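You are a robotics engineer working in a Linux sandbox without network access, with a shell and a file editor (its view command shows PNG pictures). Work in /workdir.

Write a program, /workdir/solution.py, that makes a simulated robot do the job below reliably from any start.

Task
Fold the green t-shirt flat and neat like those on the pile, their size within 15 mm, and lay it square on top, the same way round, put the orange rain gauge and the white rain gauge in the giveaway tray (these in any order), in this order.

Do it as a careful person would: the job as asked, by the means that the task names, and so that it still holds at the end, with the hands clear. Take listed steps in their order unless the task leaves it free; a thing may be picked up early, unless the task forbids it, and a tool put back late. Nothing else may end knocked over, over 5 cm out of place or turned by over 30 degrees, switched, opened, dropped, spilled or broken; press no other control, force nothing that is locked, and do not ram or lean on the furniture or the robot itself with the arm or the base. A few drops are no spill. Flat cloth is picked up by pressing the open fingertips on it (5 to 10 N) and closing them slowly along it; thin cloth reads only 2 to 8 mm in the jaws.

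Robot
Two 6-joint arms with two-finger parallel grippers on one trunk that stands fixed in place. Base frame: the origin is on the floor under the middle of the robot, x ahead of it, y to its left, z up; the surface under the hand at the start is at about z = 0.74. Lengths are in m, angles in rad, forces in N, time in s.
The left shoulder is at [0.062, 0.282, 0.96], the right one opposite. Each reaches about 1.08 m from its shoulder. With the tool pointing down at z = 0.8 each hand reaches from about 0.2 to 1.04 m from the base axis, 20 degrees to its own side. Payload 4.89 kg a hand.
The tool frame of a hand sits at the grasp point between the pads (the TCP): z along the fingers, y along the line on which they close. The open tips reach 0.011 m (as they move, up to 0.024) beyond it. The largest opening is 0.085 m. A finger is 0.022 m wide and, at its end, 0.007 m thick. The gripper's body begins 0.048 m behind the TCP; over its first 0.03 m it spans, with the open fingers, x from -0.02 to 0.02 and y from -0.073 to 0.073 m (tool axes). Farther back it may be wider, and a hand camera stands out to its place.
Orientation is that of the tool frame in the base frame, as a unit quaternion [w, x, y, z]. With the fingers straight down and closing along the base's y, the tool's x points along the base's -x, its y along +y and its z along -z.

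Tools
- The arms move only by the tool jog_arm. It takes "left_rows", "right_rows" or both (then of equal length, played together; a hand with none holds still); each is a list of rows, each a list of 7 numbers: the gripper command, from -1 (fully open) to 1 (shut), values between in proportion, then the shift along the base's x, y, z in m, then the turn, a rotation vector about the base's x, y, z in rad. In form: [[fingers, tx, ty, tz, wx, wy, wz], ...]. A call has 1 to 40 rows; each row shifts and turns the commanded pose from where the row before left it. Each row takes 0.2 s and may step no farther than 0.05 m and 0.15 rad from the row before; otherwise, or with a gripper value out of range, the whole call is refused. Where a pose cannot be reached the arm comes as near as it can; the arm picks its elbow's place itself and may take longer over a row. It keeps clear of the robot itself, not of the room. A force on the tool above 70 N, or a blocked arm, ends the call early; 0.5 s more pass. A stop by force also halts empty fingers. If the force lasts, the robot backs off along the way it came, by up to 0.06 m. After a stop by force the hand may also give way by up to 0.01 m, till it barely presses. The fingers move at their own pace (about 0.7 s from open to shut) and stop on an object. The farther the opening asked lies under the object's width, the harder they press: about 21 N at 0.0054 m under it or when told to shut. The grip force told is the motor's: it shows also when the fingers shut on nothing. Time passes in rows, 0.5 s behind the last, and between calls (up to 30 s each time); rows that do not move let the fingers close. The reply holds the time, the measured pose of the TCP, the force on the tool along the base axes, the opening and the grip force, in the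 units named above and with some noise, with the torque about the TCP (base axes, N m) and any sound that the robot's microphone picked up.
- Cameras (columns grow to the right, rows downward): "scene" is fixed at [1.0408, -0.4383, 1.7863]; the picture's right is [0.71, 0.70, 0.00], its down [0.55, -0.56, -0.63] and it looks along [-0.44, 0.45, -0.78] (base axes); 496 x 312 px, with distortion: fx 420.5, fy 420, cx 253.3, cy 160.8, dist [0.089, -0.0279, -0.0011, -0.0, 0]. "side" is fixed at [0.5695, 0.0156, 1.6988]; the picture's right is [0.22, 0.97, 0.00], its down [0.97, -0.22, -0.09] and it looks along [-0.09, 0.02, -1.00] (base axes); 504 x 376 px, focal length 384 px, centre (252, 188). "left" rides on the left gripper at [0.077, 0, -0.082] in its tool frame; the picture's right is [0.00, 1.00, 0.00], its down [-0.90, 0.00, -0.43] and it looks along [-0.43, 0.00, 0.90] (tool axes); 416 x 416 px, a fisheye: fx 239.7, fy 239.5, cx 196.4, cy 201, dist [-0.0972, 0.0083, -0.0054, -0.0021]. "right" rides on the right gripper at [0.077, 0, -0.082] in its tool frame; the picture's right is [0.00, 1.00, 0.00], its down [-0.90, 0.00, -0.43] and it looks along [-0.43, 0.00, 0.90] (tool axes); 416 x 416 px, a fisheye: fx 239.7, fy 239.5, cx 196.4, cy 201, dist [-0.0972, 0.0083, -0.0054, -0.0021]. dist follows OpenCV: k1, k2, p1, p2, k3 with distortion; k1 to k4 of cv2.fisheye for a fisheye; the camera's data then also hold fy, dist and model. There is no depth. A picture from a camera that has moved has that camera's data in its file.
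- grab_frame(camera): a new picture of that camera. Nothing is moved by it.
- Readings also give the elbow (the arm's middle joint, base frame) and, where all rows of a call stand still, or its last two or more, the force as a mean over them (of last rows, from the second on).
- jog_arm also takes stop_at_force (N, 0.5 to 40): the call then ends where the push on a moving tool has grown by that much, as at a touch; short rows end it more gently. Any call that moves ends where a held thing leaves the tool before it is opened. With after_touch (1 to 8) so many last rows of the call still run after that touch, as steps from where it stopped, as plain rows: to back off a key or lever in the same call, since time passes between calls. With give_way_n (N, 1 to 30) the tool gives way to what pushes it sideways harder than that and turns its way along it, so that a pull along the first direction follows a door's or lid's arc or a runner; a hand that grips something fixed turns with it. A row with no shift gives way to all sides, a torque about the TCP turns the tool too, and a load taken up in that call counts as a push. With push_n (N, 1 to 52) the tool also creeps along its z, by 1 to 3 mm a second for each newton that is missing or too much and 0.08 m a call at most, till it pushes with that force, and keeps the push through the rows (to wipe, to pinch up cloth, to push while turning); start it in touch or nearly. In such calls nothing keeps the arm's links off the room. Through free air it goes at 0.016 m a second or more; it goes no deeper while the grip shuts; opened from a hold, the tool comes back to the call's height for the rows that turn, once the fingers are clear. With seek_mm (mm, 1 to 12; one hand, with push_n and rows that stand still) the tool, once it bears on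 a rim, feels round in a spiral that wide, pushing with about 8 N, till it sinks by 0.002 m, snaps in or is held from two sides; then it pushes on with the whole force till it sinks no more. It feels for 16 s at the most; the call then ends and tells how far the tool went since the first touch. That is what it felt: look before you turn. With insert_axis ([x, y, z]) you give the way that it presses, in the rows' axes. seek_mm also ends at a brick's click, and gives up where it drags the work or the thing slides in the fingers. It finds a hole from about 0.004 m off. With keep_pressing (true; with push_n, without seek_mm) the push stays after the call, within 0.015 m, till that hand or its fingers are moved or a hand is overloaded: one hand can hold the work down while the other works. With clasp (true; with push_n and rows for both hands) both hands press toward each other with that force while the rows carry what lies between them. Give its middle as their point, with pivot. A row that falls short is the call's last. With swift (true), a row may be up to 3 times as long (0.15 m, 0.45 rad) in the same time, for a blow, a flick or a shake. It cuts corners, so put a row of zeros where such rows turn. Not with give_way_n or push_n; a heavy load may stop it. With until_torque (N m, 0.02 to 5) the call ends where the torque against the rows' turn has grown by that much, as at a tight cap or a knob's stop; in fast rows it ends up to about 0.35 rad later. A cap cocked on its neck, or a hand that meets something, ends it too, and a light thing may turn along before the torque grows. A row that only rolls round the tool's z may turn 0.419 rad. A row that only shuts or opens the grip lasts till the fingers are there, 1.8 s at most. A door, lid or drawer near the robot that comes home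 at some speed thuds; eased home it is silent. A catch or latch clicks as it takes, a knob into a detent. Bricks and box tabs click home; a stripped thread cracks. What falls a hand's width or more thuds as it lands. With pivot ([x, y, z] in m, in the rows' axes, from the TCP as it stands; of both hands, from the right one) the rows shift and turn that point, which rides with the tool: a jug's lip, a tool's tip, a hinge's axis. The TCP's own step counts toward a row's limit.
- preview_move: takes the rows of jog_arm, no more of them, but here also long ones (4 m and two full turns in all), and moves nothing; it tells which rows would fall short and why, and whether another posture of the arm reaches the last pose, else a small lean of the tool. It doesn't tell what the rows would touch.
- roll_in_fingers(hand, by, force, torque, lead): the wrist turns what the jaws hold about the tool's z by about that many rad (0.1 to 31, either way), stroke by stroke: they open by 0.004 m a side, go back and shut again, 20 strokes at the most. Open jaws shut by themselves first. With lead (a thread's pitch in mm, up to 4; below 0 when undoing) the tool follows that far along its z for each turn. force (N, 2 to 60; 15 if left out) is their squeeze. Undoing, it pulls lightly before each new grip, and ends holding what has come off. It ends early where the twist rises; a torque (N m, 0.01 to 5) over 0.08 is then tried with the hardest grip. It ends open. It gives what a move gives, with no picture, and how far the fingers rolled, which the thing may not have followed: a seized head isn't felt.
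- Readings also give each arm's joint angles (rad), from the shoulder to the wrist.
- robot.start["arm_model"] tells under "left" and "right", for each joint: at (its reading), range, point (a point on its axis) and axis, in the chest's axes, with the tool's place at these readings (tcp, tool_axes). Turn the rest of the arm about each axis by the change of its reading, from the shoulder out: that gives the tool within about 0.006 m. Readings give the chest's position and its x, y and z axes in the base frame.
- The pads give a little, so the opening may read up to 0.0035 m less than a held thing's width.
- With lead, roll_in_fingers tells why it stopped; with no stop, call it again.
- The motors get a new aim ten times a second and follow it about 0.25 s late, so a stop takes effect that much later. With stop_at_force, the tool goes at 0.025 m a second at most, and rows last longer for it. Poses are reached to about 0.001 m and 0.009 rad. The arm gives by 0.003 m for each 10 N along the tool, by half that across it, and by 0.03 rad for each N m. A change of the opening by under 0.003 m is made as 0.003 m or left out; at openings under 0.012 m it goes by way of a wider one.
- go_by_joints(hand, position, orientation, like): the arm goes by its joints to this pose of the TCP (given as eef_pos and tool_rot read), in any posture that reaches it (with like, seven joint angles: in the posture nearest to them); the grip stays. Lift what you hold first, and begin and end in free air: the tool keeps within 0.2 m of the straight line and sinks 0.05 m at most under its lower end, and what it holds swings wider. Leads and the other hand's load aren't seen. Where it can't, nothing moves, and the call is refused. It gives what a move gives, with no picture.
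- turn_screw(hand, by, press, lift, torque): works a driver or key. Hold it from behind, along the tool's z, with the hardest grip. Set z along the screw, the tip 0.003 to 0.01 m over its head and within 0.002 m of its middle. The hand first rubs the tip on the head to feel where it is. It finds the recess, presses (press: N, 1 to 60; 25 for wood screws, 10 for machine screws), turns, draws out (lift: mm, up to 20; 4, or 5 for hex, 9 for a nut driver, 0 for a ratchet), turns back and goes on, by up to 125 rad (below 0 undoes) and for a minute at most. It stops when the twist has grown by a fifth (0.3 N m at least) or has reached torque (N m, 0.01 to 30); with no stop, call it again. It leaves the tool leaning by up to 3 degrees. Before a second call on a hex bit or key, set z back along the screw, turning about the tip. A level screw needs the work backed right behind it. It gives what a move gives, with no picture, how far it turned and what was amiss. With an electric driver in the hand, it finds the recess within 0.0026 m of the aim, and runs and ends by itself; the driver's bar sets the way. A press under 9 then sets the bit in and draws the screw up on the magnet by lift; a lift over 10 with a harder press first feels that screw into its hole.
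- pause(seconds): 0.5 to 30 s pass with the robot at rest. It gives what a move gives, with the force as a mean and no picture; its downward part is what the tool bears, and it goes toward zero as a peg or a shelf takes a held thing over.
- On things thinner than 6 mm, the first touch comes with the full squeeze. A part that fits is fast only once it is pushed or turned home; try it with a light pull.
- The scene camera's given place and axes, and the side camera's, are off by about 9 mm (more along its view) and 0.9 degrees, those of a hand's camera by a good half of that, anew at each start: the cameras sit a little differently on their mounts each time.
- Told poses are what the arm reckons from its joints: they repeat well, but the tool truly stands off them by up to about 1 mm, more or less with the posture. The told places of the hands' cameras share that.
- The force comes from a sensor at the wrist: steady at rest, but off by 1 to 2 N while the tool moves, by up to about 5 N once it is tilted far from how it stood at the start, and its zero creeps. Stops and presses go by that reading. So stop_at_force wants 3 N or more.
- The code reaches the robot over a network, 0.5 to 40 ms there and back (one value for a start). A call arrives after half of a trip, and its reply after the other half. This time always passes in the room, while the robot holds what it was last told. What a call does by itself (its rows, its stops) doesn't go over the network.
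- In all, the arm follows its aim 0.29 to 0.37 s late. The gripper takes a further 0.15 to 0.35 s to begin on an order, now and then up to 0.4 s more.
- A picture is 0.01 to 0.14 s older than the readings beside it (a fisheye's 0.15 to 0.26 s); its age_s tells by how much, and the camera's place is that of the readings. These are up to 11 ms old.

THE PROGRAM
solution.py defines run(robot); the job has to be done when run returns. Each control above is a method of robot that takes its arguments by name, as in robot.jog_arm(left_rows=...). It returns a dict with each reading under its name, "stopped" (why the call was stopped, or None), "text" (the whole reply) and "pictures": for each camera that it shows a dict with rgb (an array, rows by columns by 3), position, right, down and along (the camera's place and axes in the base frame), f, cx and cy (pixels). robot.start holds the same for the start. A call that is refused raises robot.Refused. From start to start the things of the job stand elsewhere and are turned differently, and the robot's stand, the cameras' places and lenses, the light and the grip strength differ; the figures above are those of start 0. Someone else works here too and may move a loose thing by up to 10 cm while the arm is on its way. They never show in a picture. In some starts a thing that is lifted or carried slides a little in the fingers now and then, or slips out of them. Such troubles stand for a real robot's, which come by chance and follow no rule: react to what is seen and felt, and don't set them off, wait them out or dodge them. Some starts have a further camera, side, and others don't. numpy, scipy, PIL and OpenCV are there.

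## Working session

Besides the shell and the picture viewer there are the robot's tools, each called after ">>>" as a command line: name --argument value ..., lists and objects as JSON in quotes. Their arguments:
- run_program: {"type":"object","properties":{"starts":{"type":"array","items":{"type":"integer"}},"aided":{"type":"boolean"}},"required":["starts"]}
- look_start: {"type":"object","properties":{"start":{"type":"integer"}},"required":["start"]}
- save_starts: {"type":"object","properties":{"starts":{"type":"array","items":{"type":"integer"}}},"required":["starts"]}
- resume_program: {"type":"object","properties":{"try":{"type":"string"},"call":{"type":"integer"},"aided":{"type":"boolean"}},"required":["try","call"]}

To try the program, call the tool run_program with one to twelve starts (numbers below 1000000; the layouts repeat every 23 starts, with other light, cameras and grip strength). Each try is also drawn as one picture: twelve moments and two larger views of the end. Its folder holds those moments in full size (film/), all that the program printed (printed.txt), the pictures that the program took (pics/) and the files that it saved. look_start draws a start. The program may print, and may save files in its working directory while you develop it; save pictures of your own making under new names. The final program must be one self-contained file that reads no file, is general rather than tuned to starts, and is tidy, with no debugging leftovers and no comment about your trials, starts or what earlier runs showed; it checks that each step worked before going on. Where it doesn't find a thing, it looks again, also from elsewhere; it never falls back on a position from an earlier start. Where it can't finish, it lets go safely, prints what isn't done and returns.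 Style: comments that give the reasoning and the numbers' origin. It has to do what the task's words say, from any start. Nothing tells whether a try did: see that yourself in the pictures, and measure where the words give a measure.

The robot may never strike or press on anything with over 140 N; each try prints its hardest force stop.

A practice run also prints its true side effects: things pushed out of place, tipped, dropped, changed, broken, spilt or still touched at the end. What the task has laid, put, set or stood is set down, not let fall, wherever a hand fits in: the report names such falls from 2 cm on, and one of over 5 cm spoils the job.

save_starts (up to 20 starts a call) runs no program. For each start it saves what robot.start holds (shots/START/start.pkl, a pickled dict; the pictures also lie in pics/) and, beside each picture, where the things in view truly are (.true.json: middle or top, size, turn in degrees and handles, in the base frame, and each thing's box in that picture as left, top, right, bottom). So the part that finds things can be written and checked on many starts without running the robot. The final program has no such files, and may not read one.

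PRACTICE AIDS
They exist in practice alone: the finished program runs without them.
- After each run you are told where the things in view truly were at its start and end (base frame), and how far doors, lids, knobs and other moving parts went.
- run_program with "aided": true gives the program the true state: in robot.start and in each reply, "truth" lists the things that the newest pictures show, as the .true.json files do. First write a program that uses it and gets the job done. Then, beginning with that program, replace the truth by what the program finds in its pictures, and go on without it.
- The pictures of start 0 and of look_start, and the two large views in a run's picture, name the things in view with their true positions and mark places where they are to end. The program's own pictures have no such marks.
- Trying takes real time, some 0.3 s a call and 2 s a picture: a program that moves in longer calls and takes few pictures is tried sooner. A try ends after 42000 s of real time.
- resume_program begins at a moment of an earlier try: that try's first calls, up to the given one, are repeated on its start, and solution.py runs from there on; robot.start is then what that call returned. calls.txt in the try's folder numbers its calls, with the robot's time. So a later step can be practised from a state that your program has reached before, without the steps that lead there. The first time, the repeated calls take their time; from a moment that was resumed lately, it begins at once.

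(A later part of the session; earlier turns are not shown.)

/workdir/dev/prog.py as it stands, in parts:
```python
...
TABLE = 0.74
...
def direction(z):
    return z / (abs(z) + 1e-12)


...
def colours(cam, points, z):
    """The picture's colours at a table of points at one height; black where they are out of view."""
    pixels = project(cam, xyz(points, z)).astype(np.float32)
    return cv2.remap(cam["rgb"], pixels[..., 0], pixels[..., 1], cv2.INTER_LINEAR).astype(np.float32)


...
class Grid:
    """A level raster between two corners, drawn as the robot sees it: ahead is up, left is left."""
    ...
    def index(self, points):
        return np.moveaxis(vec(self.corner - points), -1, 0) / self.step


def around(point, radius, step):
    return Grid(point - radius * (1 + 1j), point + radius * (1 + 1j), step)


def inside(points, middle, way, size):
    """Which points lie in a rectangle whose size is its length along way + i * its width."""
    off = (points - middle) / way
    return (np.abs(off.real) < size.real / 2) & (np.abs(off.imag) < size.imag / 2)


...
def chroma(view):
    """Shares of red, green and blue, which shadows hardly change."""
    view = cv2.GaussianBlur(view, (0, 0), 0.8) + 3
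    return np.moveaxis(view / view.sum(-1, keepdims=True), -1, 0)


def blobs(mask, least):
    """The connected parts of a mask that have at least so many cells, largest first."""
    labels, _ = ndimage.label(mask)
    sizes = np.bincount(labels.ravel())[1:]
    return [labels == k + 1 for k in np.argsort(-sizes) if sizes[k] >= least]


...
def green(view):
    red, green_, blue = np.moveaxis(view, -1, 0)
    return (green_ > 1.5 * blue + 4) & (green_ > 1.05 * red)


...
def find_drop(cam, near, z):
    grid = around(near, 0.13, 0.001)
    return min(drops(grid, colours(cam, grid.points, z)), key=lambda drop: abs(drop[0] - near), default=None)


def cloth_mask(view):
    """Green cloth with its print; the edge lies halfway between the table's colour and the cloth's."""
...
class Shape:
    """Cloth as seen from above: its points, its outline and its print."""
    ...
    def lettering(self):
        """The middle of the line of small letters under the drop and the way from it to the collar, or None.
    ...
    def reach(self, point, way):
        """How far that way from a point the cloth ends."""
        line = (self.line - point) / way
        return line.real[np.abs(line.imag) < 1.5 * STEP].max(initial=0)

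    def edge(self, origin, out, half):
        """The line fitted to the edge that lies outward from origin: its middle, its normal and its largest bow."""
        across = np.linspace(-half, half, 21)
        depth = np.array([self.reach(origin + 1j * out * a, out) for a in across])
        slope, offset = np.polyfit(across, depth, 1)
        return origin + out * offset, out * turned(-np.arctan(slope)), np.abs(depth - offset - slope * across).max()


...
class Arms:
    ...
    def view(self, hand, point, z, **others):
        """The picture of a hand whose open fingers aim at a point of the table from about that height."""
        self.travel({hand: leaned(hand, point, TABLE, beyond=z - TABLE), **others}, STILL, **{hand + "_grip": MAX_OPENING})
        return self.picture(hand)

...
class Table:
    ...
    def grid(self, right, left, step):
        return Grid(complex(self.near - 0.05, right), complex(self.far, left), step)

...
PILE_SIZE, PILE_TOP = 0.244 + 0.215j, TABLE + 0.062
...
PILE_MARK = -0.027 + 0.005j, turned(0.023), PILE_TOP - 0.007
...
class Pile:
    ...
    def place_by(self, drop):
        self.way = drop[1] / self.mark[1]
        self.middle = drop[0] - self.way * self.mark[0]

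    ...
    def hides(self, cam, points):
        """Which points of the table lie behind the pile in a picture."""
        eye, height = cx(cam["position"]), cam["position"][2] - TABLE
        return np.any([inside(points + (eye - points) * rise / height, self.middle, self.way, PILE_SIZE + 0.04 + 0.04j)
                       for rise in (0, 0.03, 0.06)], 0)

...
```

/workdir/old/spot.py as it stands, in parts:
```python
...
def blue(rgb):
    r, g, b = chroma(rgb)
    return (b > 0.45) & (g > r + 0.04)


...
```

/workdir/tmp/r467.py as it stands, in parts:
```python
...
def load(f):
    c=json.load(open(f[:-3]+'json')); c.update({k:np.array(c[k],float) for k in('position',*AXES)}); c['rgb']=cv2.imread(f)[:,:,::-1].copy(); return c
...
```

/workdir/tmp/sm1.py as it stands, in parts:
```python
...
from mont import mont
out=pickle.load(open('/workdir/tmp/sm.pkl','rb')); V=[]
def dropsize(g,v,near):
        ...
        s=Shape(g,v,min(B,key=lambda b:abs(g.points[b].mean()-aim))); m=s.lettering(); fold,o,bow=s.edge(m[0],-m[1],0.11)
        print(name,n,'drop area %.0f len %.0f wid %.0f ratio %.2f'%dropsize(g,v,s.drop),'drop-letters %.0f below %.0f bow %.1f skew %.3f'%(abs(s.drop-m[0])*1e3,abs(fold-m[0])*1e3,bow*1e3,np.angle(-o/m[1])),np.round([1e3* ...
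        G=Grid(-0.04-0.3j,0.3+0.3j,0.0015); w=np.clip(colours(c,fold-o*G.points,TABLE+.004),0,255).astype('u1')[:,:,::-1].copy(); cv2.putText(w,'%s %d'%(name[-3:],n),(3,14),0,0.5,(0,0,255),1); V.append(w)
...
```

View /workdir/tmp/m.png

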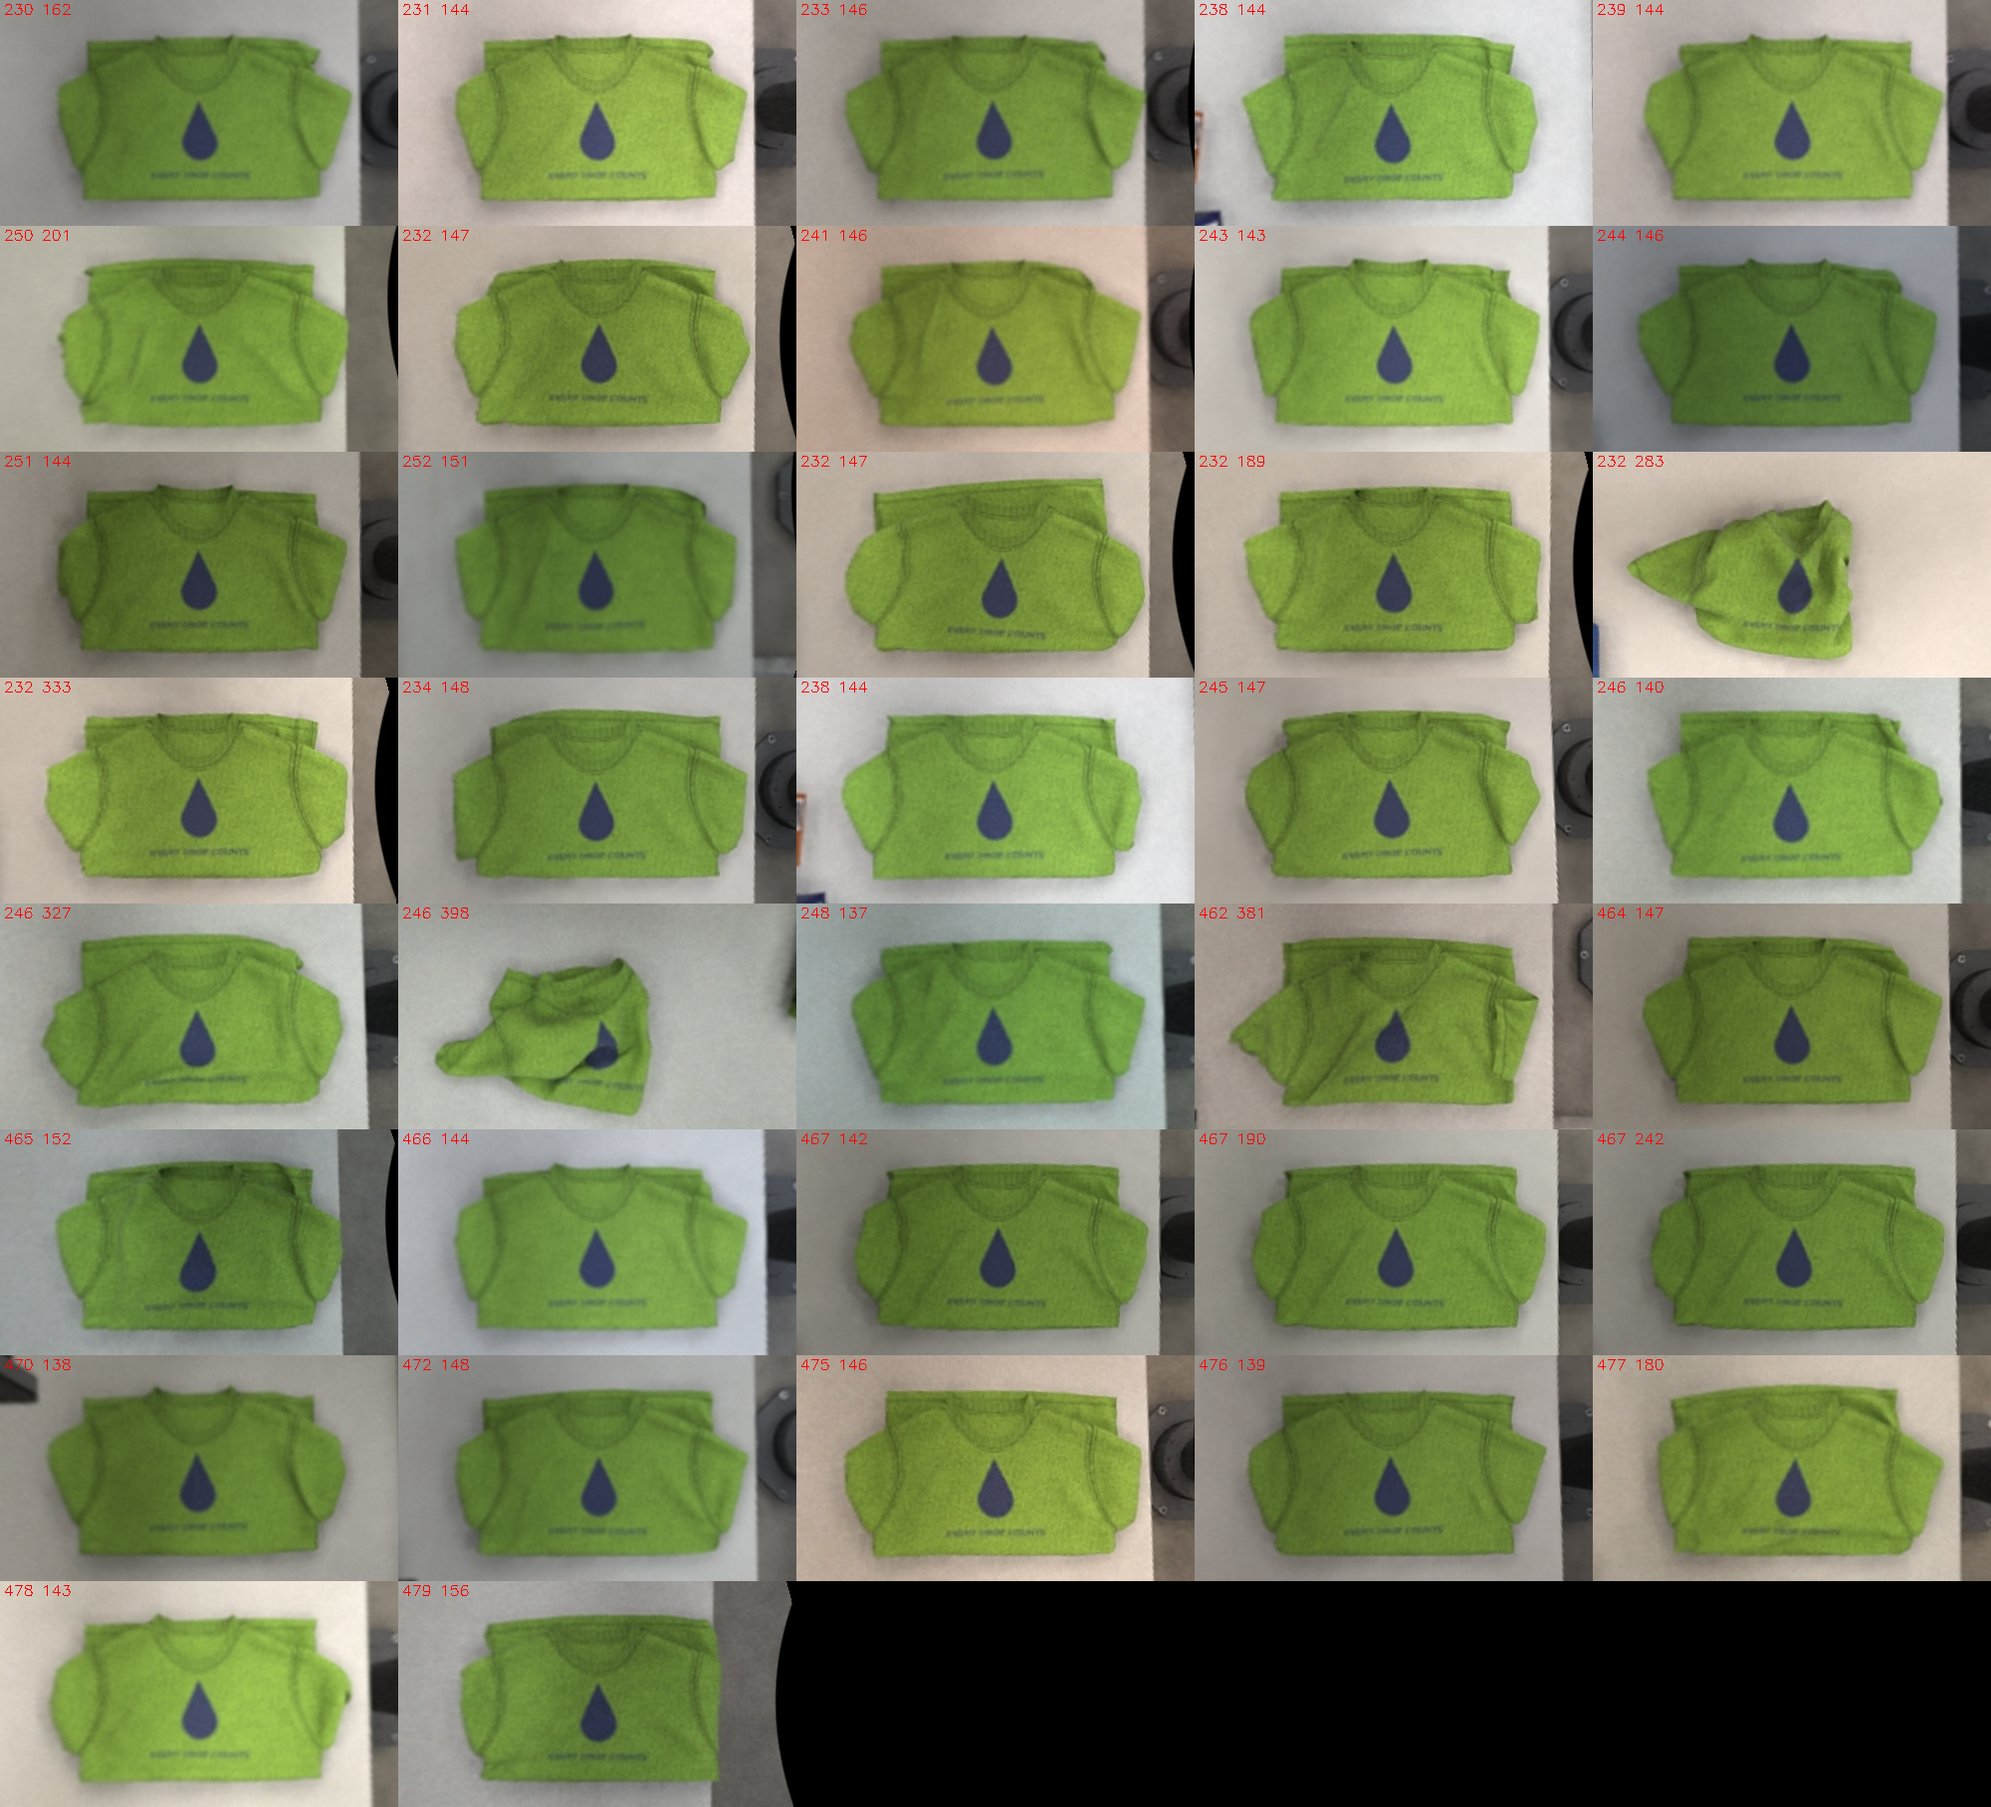

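```bash
cd /workdir; cat > tmp/sm2.py <<'EOF'
import sys,glob,pickle,os; sys.path.insert(0,'/workdir/tmp')
from r467 import *
out=pickle.load(open('/workdir/tmp/sm.pkl','rb')); V=[]
def shading(s,m):
    own=(s.grid.points-m[0])/m[1]; d=(s.drop-m[0])/m[1]
    plain=inside(own,0.055,1,0.15+0.16j)&(np.abs(own.real)>0.011)&(np.abs(own-0.195)>0.075)&~ndimage.binary_dilation(~green(s.view),iterations=round(0.009/s.grid.step))
    light=np.log(s.view[...,1]+10)*plain
    fine,coarse=(ndimage.gaussian_filter(light,w/s.grid.step)/(ndimage.gaussian_filter(1.0*plain,w/s.grid.step)+1e-9) for w in(0.003,0.015))
    D=(fine-coarse)*plain
    return D,D[plain].std(),np.percentile(np.abs(D[plain]),99)
def dropshape(s,m):
    g,v=s.grid,s.view; cloth, blue = green(v), chroma(v)[2]
    ink = ndimage.binary_fill_holes(cloth) & (blue > 0.5 * (np.median(blue[cloth]) + 0.45))
    k=min(blobs(ink, 0.0012 / g.step ** 2),key=lambda k:abs(g.points[k].mean()-s.drop)); P=g.points[k]-g.points[k].mean()
    ax=direction(np.sqrt(np.sum(P**2))); Q=P/ax
    return Q.real.std()/Q.imag.std(),np.angle((ax/m[1])**2)/2
def tile(s,m,D,txt):
    G=Grid(-0.06-0.13j,0.23+0.13j,0.0015); idx=s.grid.index(m[0]+m[1]*G.points)
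    a=np.stack([ndimage.map_coordinates(s.view[...,k],idx,order=1) for k in(2,1,0)],-1); d=ndimage.map_coordinates(D,idx,order=1)
    w=np.clip(np.hstack([a,np.repeat((128+d*1200)[...,None],3,-1)]),0,255).astype('u1').copy(); cv2.putText(w,txt,(176,14),0,0.5,(0,0,255),1); return w
for name,(H,Ld) in out.items():
    if sys.argv[2:] and name[:3] not in sys.argv[2:]: continue
    last=-99; items=[]
    if sys.argv[1]=='half':
        for n,c,aim in H:
            if n-last>=40: last=n; items.append((n,c,aim,0.0015,TABLE+.004))
    else: items=[(*Ld[-1],0.001,PILE_TOP+0.02)]
    for n,c,aim,st,z in items:
        g=around(aim,0.4 if st>0.001 else 0.26,st); v=colours(c,g.points,z); B=blobs(cloth_mask(v),0.01/g.step**2)
        s=Shape(g,v,min(B,key=lambda b:abs(g.points[b].mean()-aim))); m=s.lettering()
        D,sd,p99=shading(s,m); print(name,n,'sd %.4f p99 %.3f'%(sd,p99),'drop ratio %.2f turn %.3f'%dropshape(s,m)); V.append(tile(s,m,D,'%s %.3f %.3f'%(name[-3:],sd,p99)))
V+=[V[0]*0]*(-len(V)%5)
cv2.imwrite('/workdir/tmp/m.png',np.vstack([np.hstack(V[i:i+5]) for i in range(0,len(V),5)]))
EOF
python tmp/sm2.py half | cut -c1-70 | paste - - ; cp tmp/m.png tmp/m2.png; python tmp/sm2.py laid | cut -c1-70 | paste - -
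```

```text
052_start230 162 sd 0.0118 p99 0.033 drop ratio 1.61 turn 0.064	052_start231 144 sd 0.0143 p99 0.042 drop ratio 1.62 turn 0.042
052_start233 146 sd 0.0134 p99 0.035 drop ratio 1.61 turn 0.006	052_start238 144 sd 0.0155 p99 0.060 drop ratio 1.61 turn 0.043
052_start239 144 sd 0.0109 p99 0.028 drop ratio 1.60 turn 0.030	052_start250 201 sd 0.0140 p99 0.042 drop ratio 1.61 turn 0.014
053_start232 147 sd 0.0159 p99 0.041 drop ratio 1.61 turn 0.033	053_start241 146 sd 0.0122 p99 0.035 drop ratio 1.61 turn 0.037
053_start243 143 sd 0.0119 p99 0.030 drop ratio 1.59 turn 0.042	053_start244 146 sd 0.0117 p99 0.030 drop ratio 1.61 turn 0.029
053_start251 144 sd 0.0138 p99 0.037 drop ratio 1.59 turn 0.009	053_start252 151 sd 0.0138 p99 0.043 drop ratio 1.62 turn -0.021
054_start232 147 sd 0.0140 p99 0.035 drop ratio 1.63 turn 0.030	054_start232 189 sd 0.0148 p99 0.042 drop ratio 1.61 turn 0.008
054_start232 283 sd 0.0742 p99 0.203 drop ratio 1.64 turn -0.107	054_start232 333 sd 0.0130 p99 0.034 drop ratio 1.62 turn 0.015
054_start234 148 sd 0.0118 p99 0.030 drop ratio 1.63 turn -0.022	054_start238 144 sd 0.0132 p99 0.034 drop ratio 1.61 turn 0.017
054_start245 147 sd 0.0129 p99 0.031 drop ratio 1.61 turn 0.027	054_start246 140 sd 0.0141 p99 0.050 drop ratio 1.61 turn 0.028
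054_start246 327 sd 0.0162 p99 0.048 drop ratio 1.55 turn -0.031	054_start246 398 sd 0.0566 p99 0.204 drop ratio 1.63 turn -0.184
054_start248 137 sd 0.0176 p99 0.066 drop ratio 1.58 turn 0.003	055_start462 381 sd 0.0329 p99 0.107 drop ratio 1.46 turn -0.211
055_start464 147 sd 0.0127 p99 0.031 drop ratio 1.58 turn 0.043	055_start465 152 sd 0.0162 p99 0.044 drop ratio 1.65 turn -0.161
055_start466 144 sd 0.0106 p99 0.025 drop ratio 1.59 turn 0.017	055_start467 142 sd 0.0159 p99 0.053 drop ratio 1.64 turn 0.023
055_start467 190 sd 0.0149 p99 0.057 drop ratio 1.63 turn 0.015	055_start467 242 sd 0.0158 p99 0.060 drop ratio 1.62 turn 0.017
055_start470 138 sd 0.0130 p99 0.032 drop ratio 1.58 turn 0.020	055_start472 148 sd 0.0120 p99 0.031 drop ratio 1.60 turn 0.005
055_start475 146 sd 0.0122 p99 0.030 drop ratio 1.59 turn 0.052	055_start476 139 sd 0.0121 p99 0.032 drop ratio 1.61 turn 0.040
055_start477 180 sd 0.0164 p99 0.049 drop ratio 1.61 turn -0.029	055_start478 143 sd 0.0105 p99 0.025 drop ratio 1.59 turn 0.030
055_start479 156 sd 0.0162 p99 0.040 drop ratio 1.56 turn 0.016	
052_start230 220 sd 0.0168 p99 0.045 drop ratio 1.57 turn 0.028	052_start231 203 sd 0.0140 p99 0.046 drop ratio 1.61 turn -0.002
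052_start233 216 sd 0.0181 p99 0.068 drop ratio 1.61 turn -0.017	052_start238 215 sd 0.0147 p99 0.043 drop ratio 1.60 turn 0.005
052_start239 203 sd 0.0184 p99 0.056 drop ratio 1.62 turn 0.010	052_start250 263 sd 0.0153 p99 0.053 drop ratio 1.62 turn 0.003
053_start232 219 sd 0.0163 p99 0.051 drop ratio 1.65 turn 0.001	053_start241 204 sd 0.0182 p99 0.073 drop ratio 1.62 turn 0.008
053_start243 196 sd 0.0153 p99 0.052 drop ratio 1.61 turn 0.008	053_start244 205 sd 0.0153 p99 0.052 drop ratio 1.60 turn 0.012
053_start251 204 sd 0.0175 p99 0.060 drop ratio 1.62 turn -0.008	053_start252 222 sd 0.0146 p99 0.039 drop ratio 1.60 turn -0.021
054_start232 393 sd 0.0205 p99 0.055 drop ratio 1.61 turn -0.030	054_start234 234 sd 0.0146 p99 0.043 drop ratio 1.58 turn -0.013
054_start238 231 sd 0.0176 p99 0.053 drop ratio 1.58 turn 0.039	054_start245 222 sd 0.0166 p99 0.046 drop ratio 1.57 turn 0.021
054_start246 483 sd 0.0167 p99 0.057 drop ratio 1.59 turn -0.013	054_start248 210 sd 0.0163 p99 0.050 drop ratio 1.62 turn 0.014
055_start462 448 sd 0.0445 p99 0.173 drop ratio 1.49 turn -0.308	055_start464 217 sd 0.0213 p99 0.060 drop ratio 1.58 turn 0.028
055_start465 223 sd 0.0225 p99 0.065 drop ratio 1.60 turn 0.015	055_start466 203 sd 0.0163 p99 0.050 drop ratio 1.59 turn 0.009
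055_start467 287 sd 0.0235 p99 0.106 drop ratio 1.67 turn 0.038	055_start470 188 sd 0.0164 p99 0.056 drop ratio 1.60 turn 0.013
055_start472 218 sd 0.0158 p99 0.047 drop ratio 1.56 turn -0.000	055_start475 205 sd 0.0169 p99 0.051 drop ratio 1.55 turn 0.030
055_start476 187 sd 0.0183 p99 0.051 drop ratio 1.60 turn 0.034	055_start477 248 sd 0.0215 p99 0.066 drop ratio 1.54 turn -0.011
055_start478 201 sd 0.0141 p99 0.043 drop ratio 1.58 turn 0.037	055_start479 233 sd 0.0170 p99 0.045 drop ratio 1.55 turn -0.021
```

View /workdir/tmp/m.png

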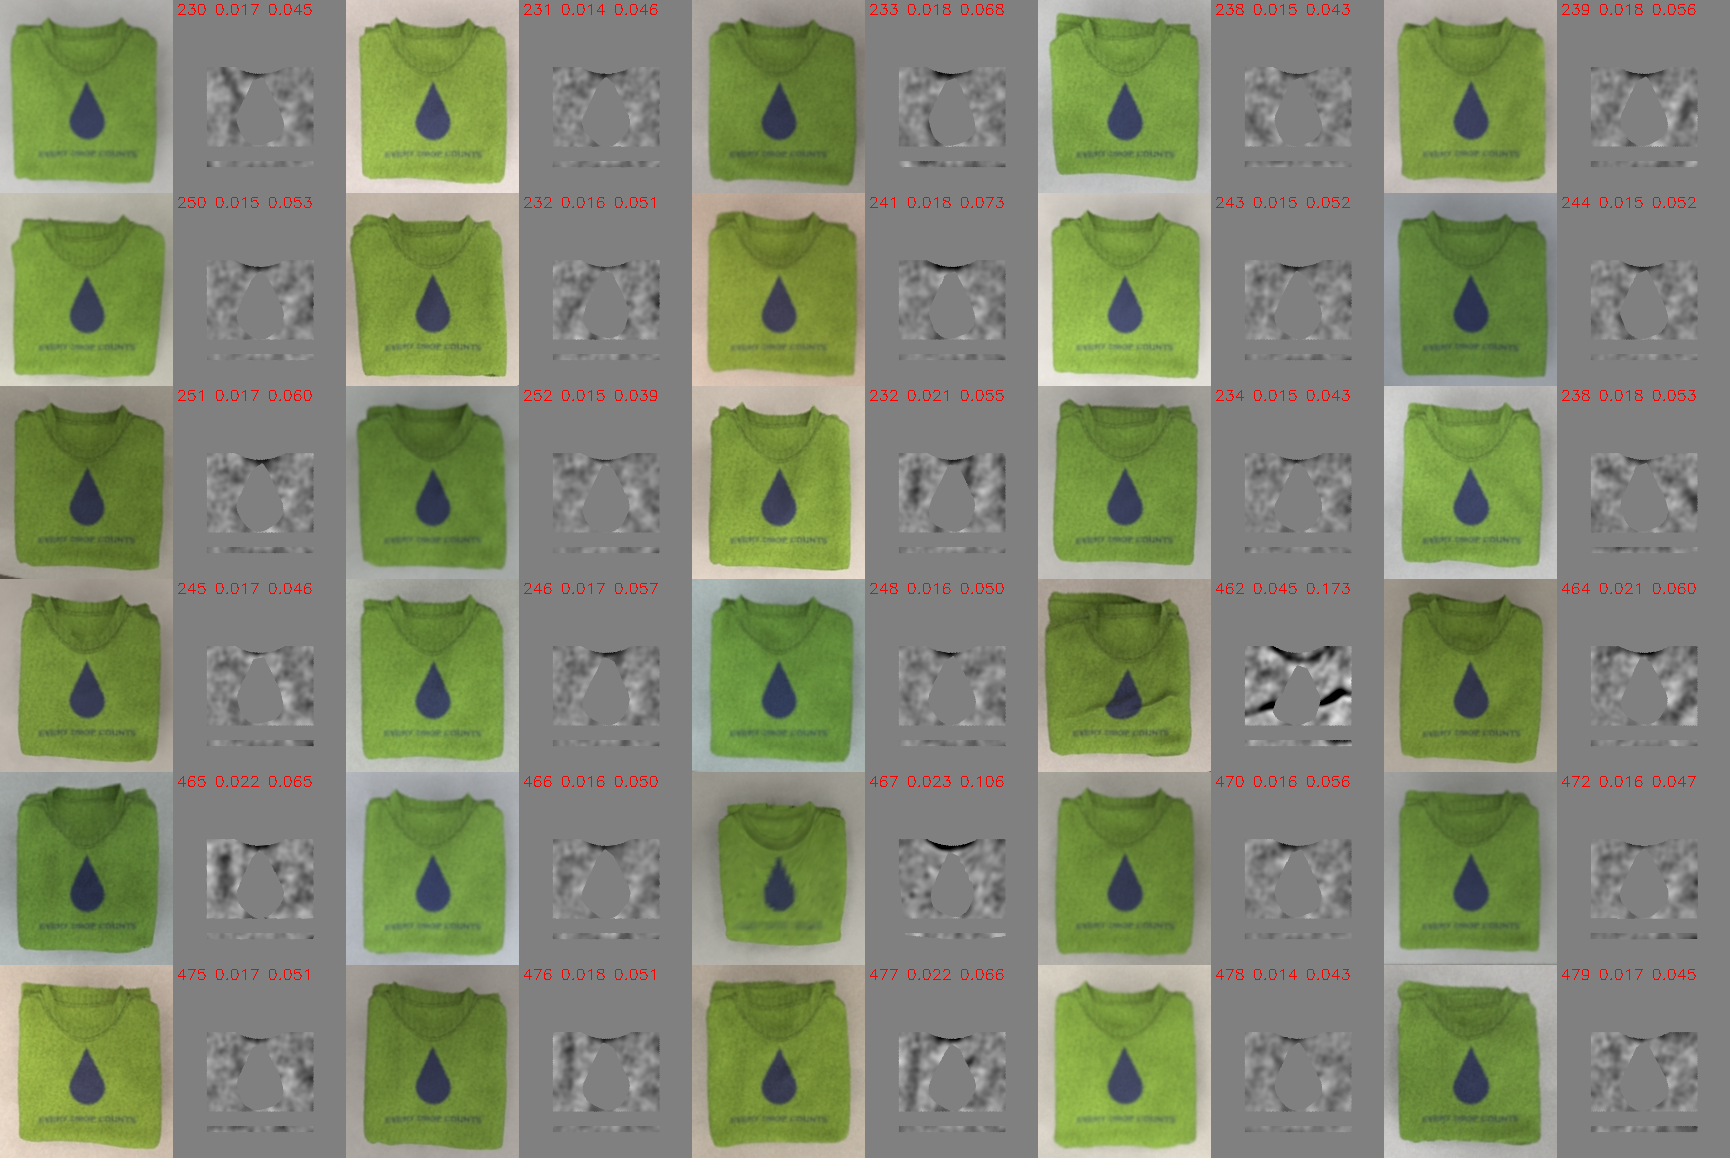

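```bash
cd /workdir; grep -hE "RESULT laid|OUTLINE|HALF|FLAW|measures" runs/054_start2{34,38,45,48}/log.txt | cut -c1-330; cat dev/x33.py; python - <<'EOF'
import pickle,glob
f=sorted(glob.glob('/workdir/runs/054_start245/c*_home.pkl'))[-1]
import sys; sys.path.insert(0,'/workdir/dev')
c,t,p,_=pickle.load(open(f,'rb')); print(t); print(p)
EOF
```

```text
HALF ok below 0.033 bow 0.0019 skew -0.025 [0.243 0.252 0.25  0.247]
HALF ok below 0.033 bow 0.0019 skew -0.025 [0.243 0.252 0.25  0.247]
HALF ok below 0.032 bow 0.0015 skew -0.023 [0.243 0.252 0.25  0.246]
The folded shirt measures 0.250 by 0.221 m.
FLAW None
RESULT laid corners [ 0.12 +0.104j -0.115+0.102j -0.123-0.1j    0.124-0.092j] sides [0.195 0.236 0.202 0.247] own [ 0.097+0.078j  0.097-0.001j  0.005+0.044j -0.013-0.039j  0.101+0.007j] top 0.827 pile seen True
OUTLINE x -0.128 0.120 y -0.110 0.109 letters ('-0.090-0.003j', '0.045') mark -0.032+0.000j
OUTLINE x -0.128 0.121 y -0.111 0.109 letters ('-0.091-0.003j', '0.038') mark -0.032+0.000j
HALF ok below 0.033 bow 0.0010 skew -0.016 [0.243 0.242 0.243 0.242]
HALF ok below 0.033 bow 0.0010 skew -0.016 [0.243 0.242 0.243 0.242]
HALF ok below 0.033 bow 0.0007 skew -0.014 [0.243 0.242 0.243 0.242]
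The folded shirt measures 0.253 by 0.217 m.
FLAW None
RESULT laid corners [ 0.119-0.087j  0.124+0.104j -0.119+0.095j -0.117-0.1j  ] sides [0.237 0.191 0.243 0.195] own [ 0.125+0.053j  0.098-0.006j  0.01 +0.044j -0.006-0.037j  0.113+0.009j] top 0.829 pile seen True
OUTLINE x -0.123 0.127 y -0.106 0.108 letters ('-0.083+0.000j', '0.033') mark -0.025+0.002j
OUTLINE x -0.124 0.128 y -0.106 0.109 letters ('-0.083+0.000j', '0.033') mark -0.025+0.002j
HALF ok below 0.037 bow 0.0011 skew -0.050 [0.245 0.248 0.249 0.247]
HALF ok below 0.037 bow 0.0011 skew -0.050 [0.245 0.248 0.249 0.247]
HALF ok below 0.037 bow 0.0010 skew -0.044 [0.246 0.249 0.249 0.246]
The folded shirt measures 0.256 by 0.219 m.
FLAW None
RESULT laid corners [ 0.115-0.089j  0.127+0.094j -0.119+0.099j -0.119-0.101j] sides [0.234 0.183 0.246 0.2  ] own [ 0.116+0.036j  0.075-0.003j  0.021+0.037j -0.001-0.043j  0.117+0.01j ] top 0.841 pile seen True
OUTLINE x -0.126 0.127 y -0.109 0.109 letters ('-0.083+0.002j', '0.032') mark -0.027+0.003j
OUTLINE x -0.127 0.127 y -0.109 0.108 letters ('-0.083+0.001j', '0.032') mark -0.027+0.003j
HALF ok below 0.034 bow 0.0011 skew -0.027 [0.238 0.239 0.244 0.244]
HALF ok below 0.034 bow 0.0011 skew -0.027 [0.238 0.239 0.244 0.244]
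HALF ok below 0.034 bow 0.0017 skew -0.019 [0.238 0.239 0.244 0.243]
The folded shirt measures 0.253 by 0.221 m.
FLAW None
RESULT laid corners [ 0.105-0.099j  0.12 +0.097j -0.117+0.103j -0.11 -0.107j] sides [0.215 0.196 0.236 0.209] own [0.113+0.036j 0.085-0.019j 0.018+0.039j 0.011-0.036j 0.115+0.011j] top 0.833 pile seen True
OUTLINE x -0.126 0.125 y -0.109 0.111 letters ('-0.084+0.001j', '0.043') mark -0.026+0.003j
OUTLINE x -0.125 0.126 y -0.108 0.112 letters ('-0.082+0.003j', '0.029') mark -0.026+0.003j
from x31 import *
import json
def steps(hold,half,pile,pile_way,o):
    fold,way,length=half; span=hold.line+o.get('stretch',0.008)*direction(hold.line); own,left=span/way,1j*pile_way; T=o.get('tilt',0.2); T0=o.get('lift',T); S=o.get('shift',0)
    middle=pile+pile_way*(((hold.middle-fold)/way).real-length/2+0.003)
    def over(across,height,slope,tilt=0.0,lean=0.0,s=0):
        line=pile_way*complex(own.real,own.imag*np.cos(slope))
        return hold.at(middle+across*left+(s-tilt*height)*pile_way,line*np.cos(tilt)*turned(tilt*o.get('yaw',1)),PILE_TOP+height,abs(span)*np.sin(tilt)-own.imag*np.sin(slope),-lean*left)
    lifted=hold.middle-1j*o.get('peel',0.2)*way,span,PILE_TOP+0.39
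    beside=middle+0.2*left-0.25*T*pile_way,own*pile_way,lifted[2]
    carry=[hold.at(hold.middle-0.03j*way,span,TABLE+0.08),hold.at(*lifted,0.15*T0),*hold.swung(lifted,beside,0.2*T0),over(0.197,0.32,1.57,T,s=S)]
    there=[over(0.077,0.26,1.7,T,s=S),over(-0.003,0.2,1.9,T/2,s=S),over(-0.063,0.17,2,s=S),over(-0.187,0.185,2,s=S)]
    back=[over(-0.11,0.14,1.57,s=S),over(-0.05,0.085,0.9,lean=0.3,s=S/2),over(0.04,0.047,0.3,lean=0.55),over(0.09,0.022,0,lean=0.55)]
    return carry,there,back
def f(robot):
    Q=json.load(open('/workdir/tmp/queue.json')); o=Q.pop(0); json.dump(Q,open('/workdir/tmp/queue.json','w')); print('VARIANT',o)
    a,t,p,sh=state(robot,*{102:('030_start102',127),111:('030_start111',180)}[start_no()]); half=sh.halved(sh.seen); fold,way,length=half
    pts=[fold+way*(al+0.5j*PILE_SIZE.imag) for al in (0.014+0.002j+complex(*o.get('l',(0,0))),length-0.045+0.008j+complex(*o.get('r',(0,0))))]
    poses=plan_pinch({h:(q,1j*way) for h,q in zip(HANDS,pts)},TABLE+2*PLY-o.get('deep',0),np.angle(1/way),-0.35j)
    hold=Hold(sh.pinch(poses,o.get('open',0.054))); print('WIDTH',a.width('left'),a.width('right'),poses); rel(a,'pinch')
    carry,there,back=steps(hold,half,p.middle,p.way,o)
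    a.move(*carry,STILL,speed=o.get('speed',0.3),swift=True); rel(a,'hang',('scene','side'))
    a.move(*there,speed=0.2); rel(a,'far',('scene','side'))
    a.move(*back[:-1],{**back[-1],'speed':0.09},speed=0.15); sh.release(opening=0.03); a.travel({'left':t.rest('left')}); G.opt['oblique']=o.get('pat',0); o.get('pat') and sh.pat_down(); sh.flaw()
{'name': 'green t-shirt', 'centre': [0.671, -0.471, 0.812], 'corners': [[0.823, -0.489, 0.802], [0.745, -0.323, 0.814], [0.527, -0.438, 0.81], [0.623, -0.612, 0.812]], 'top_z': 0.841, 'own_corners': [[0.763, -0.379, 0.804], [0.745, -0.433, 0.804], [0.679, -0.424, 0.803], [0.699, -0.504, 0.812]], 'lies_open': 0.3, 'neck': [0.777, -0.4, 0.812]}
{'name': 'folded green t-shirt', 'centre': [0.679, -0.466, 0.792], 'size': [0.215, 0.244, 0.021], 'yaw': -61.0, 'tilt': 0, 'foot_top_z': [0.781, 0.802]}
```

```bash
cd /workdir; cat > tmp/sm3.py <<'EOF'
import sys,glob,pickle,os; sys.path.insert(0,'/workdir/tmp')
from r467 import *
out=pickle.load(open('/workdir/tmp/sm.pkl','rb')); V=[]; A=[]
ys=np.array([-0.09,-0.075,-0.055,-0.03,0,0.03,0.058,0.075,0.09])
for name,(H,Ld) in out.items():
    if name[:3] not in sys.argv[1:] or name[-3:] in('462','467'): continue
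    nh,ch,aim=H[-1]; before=[l for l in Ld if l[0]<nh][-1]; after=[l for l in Ld if l[0]>nh][0]
    p=Pile.__new__(Pile); p.mark=PILE_MARK; p.place_by(find_drop(before[1],before[2]-0.06,PILE_MARK[2]))
    g=around(aim,0.4,0.0015); v=colours(ch,g.points,TABLE+.004); B=blobs(cloth_mask(v)&~p.hides(ch,g.points),0.01/g.step**2)
    s=Shape(g,v,B[0]); m=s.lettering(); fold,o,bow=s.edge(m[0],-m[1],0.11); HL=np.array([s.reach(fold-1j*o*a,-o) for a in(-0.1,-0.058,0.058,0.1)])
    g=around(0j,0.16,0.001); v=colours(after[1],p.middle+p.way*g.points,0.812); sh=Shape(g,v,blobs(cloth_mask(v),1)[0]); L=sh.line
    F=np.array([L.real[abs(L.imag-y)<0.009].max() for y in ys]); Bk=np.array([L.real[abs(L.imag-y)<0.009].min() for y in ys]); A.append((F,Bk))
    print(name[-3:],'half',np.round(HL*1e3).astype(int),'below %.0f'%(abs(fold-m[0])*1e3),'front',np.round(F*1e3).astype(int),'back',np.round(-Bk*1e3).astype(int),'L %.0f W %.0f'%(np.ptp(L.real)*1e3+1,np.ptp(L.imag)*1e3+1))
    w=np.clip(v,0,255).astype('u1')[:,:,::-1].copy(); px=lambda z:tuple(int(q) for q in g.index(z)[::-1]); cv2.rectangle(w,px(.122+.1075j),px(-.122-.1075j),(255,0,0),1); cv2.putText(w,name[-3:],(3,14),0,0.5,(0,0,255),1); V.append(w)
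print('mean front',np.round(np.mean(A,0)[0]*1e3),'back',np.round(np.mean(A,0)[1]*1e3))
V+=[V[0]*0]*(-len(V)%5)
cv2.imwrite('/workdir/tmp/m.png',np.vstack([np.hstack(V[i:i+5]) for i in range(0,len(V),5)]))
EOF
python tmp/sm3.py 052 053;  python tmp/sm3.py 055
```

```text
230 half [243 244 242 238] below 37 front [117 120 130 123 117 120 130 124 120] back [119 120 121 120 119 117 117 117 117] L 252 W 225
231 half [244 244 245 240] below 37 front [114 115 125 117 113 117 127 122 119] back [126 127 127 125 121 119 119 119 120] L 255 W 227
233 half [242 244 244 239] below 38 front [108 112 124 120 114 117 125 125 119] back [125 125 125 123 122 120 122 125 125] L 251 W 230
238 half [246 247 248 248] below 32 front [109 109 116 110 114 116 117 119 121] back [131 131 128 125 123 123 124 126 126] L 254 W 234
239 half [240 242 245 233] below 38 front [111 116 128 121 117 123 130 124 122] back [120 121 122 121 118 115 116 117 118] L 253 W 227
250 half [246 247 249 247] below 41 front [120 123 132 123 120 119 122 120 120] back [111 114 117 118 117 115 117 119 119] L 252 W 237
232 half [247 249 246 238] below 41 front [107 114 115 111 112 114 123 123 123] back [133 132 131 128 128 126 126 127 126] L 258 W 236
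241 half [240 246 243 241] below 39 front [109 111 123 117 112 116 123 123 122] back [125 125 124 123 121 118 119 120 123] L 249 W 230
243 half [242 244 248 239] below 40 front [109 113 125 118 114 118 126 123 116] back [125 126 125 123 122 122 123 123 122] L 253 W 230
244 half [237 245 247 239] below 42 front [112 111 120 114 110 113 124 124 113] back [128 129 128 126 125 125 126 127 127] L 254 W 232
251 half [240 242 249 239] below 40 front [110 114 128 122 115 118 126 126 117] back [122 124 124 122 122 122 124 125 124] L 254 W 234
252 half [246 247 247 245] below 40 front [102 110 121 117 116 122 123 123 122] back [131 131 131 128 126 124 124 124 123] L 256 W 227
mean front [111. 114. 124. 118. 115. 118. 125. 123. 120.] back [-125. -125. -125. -124. -122. -121. -121. -122. -123.]
464 half [246 248 250 249] below 37 front [109 112 126 120 118 123 128 129 129] back [127 128 128 126 124 123 123 124 124] L 258 W 219
465 half [249 250 248 243] below 35 front [126 126 128 129 125 126 121 120 119] back [121 125 126 125 121 122 122 123 122] L 256 W 219
466 half [242 243 246 235] below 39 front [119 119 126 119 118 122 132 129 121] back [119 120 120 119 117 115 117 117 117] L 253 W 220
470 half [245 246 247 238] below 42 front [122 123 134 125 121 124 133 128 118] back [117 118 121 120 119 118 120 120 121] L 256 W 214
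472 half [245 246 243 240] below 36 front [115 115 118 113 115 118 118 120 121] back [127 127 127 125 123 122 122 123 124] L 249 W 218
475 half [244 246 246 245] below 34 front [119 119 120 117 119 121 124 124 126] back [128 128 127 124 120 118 118 118 118] L 255 W 222
476 half [244 246 242 241] below 36 front [112 111 119 113 114 120 125 124 123] back [128 129 129 127 124 122 125 125 123] L 255 W 220
477 half [252 254 252 247] below 35 front [124 124 122 122 127 126 125 128 128] back [124 125 124 123 122 122 125 128 128] L 257 W 221
478 half [244 244 247 235] below 39 front [119 119 130 122 117 121 133 132 121] back [114 119 121 120 117 118 120 120 121] L 255 W 218
479 half [249 248 247 243] below 35 front [102 109 112 114 116 119 123 125 125] back [132 132 130 127 124 123 123 124 124] L 258 W 221
mean front [117. 118. 124. 119. 119. 122. 126. 126. 123.] back [-124. -125. -125. -124. -121. -120. -121. -122. -122.]
```

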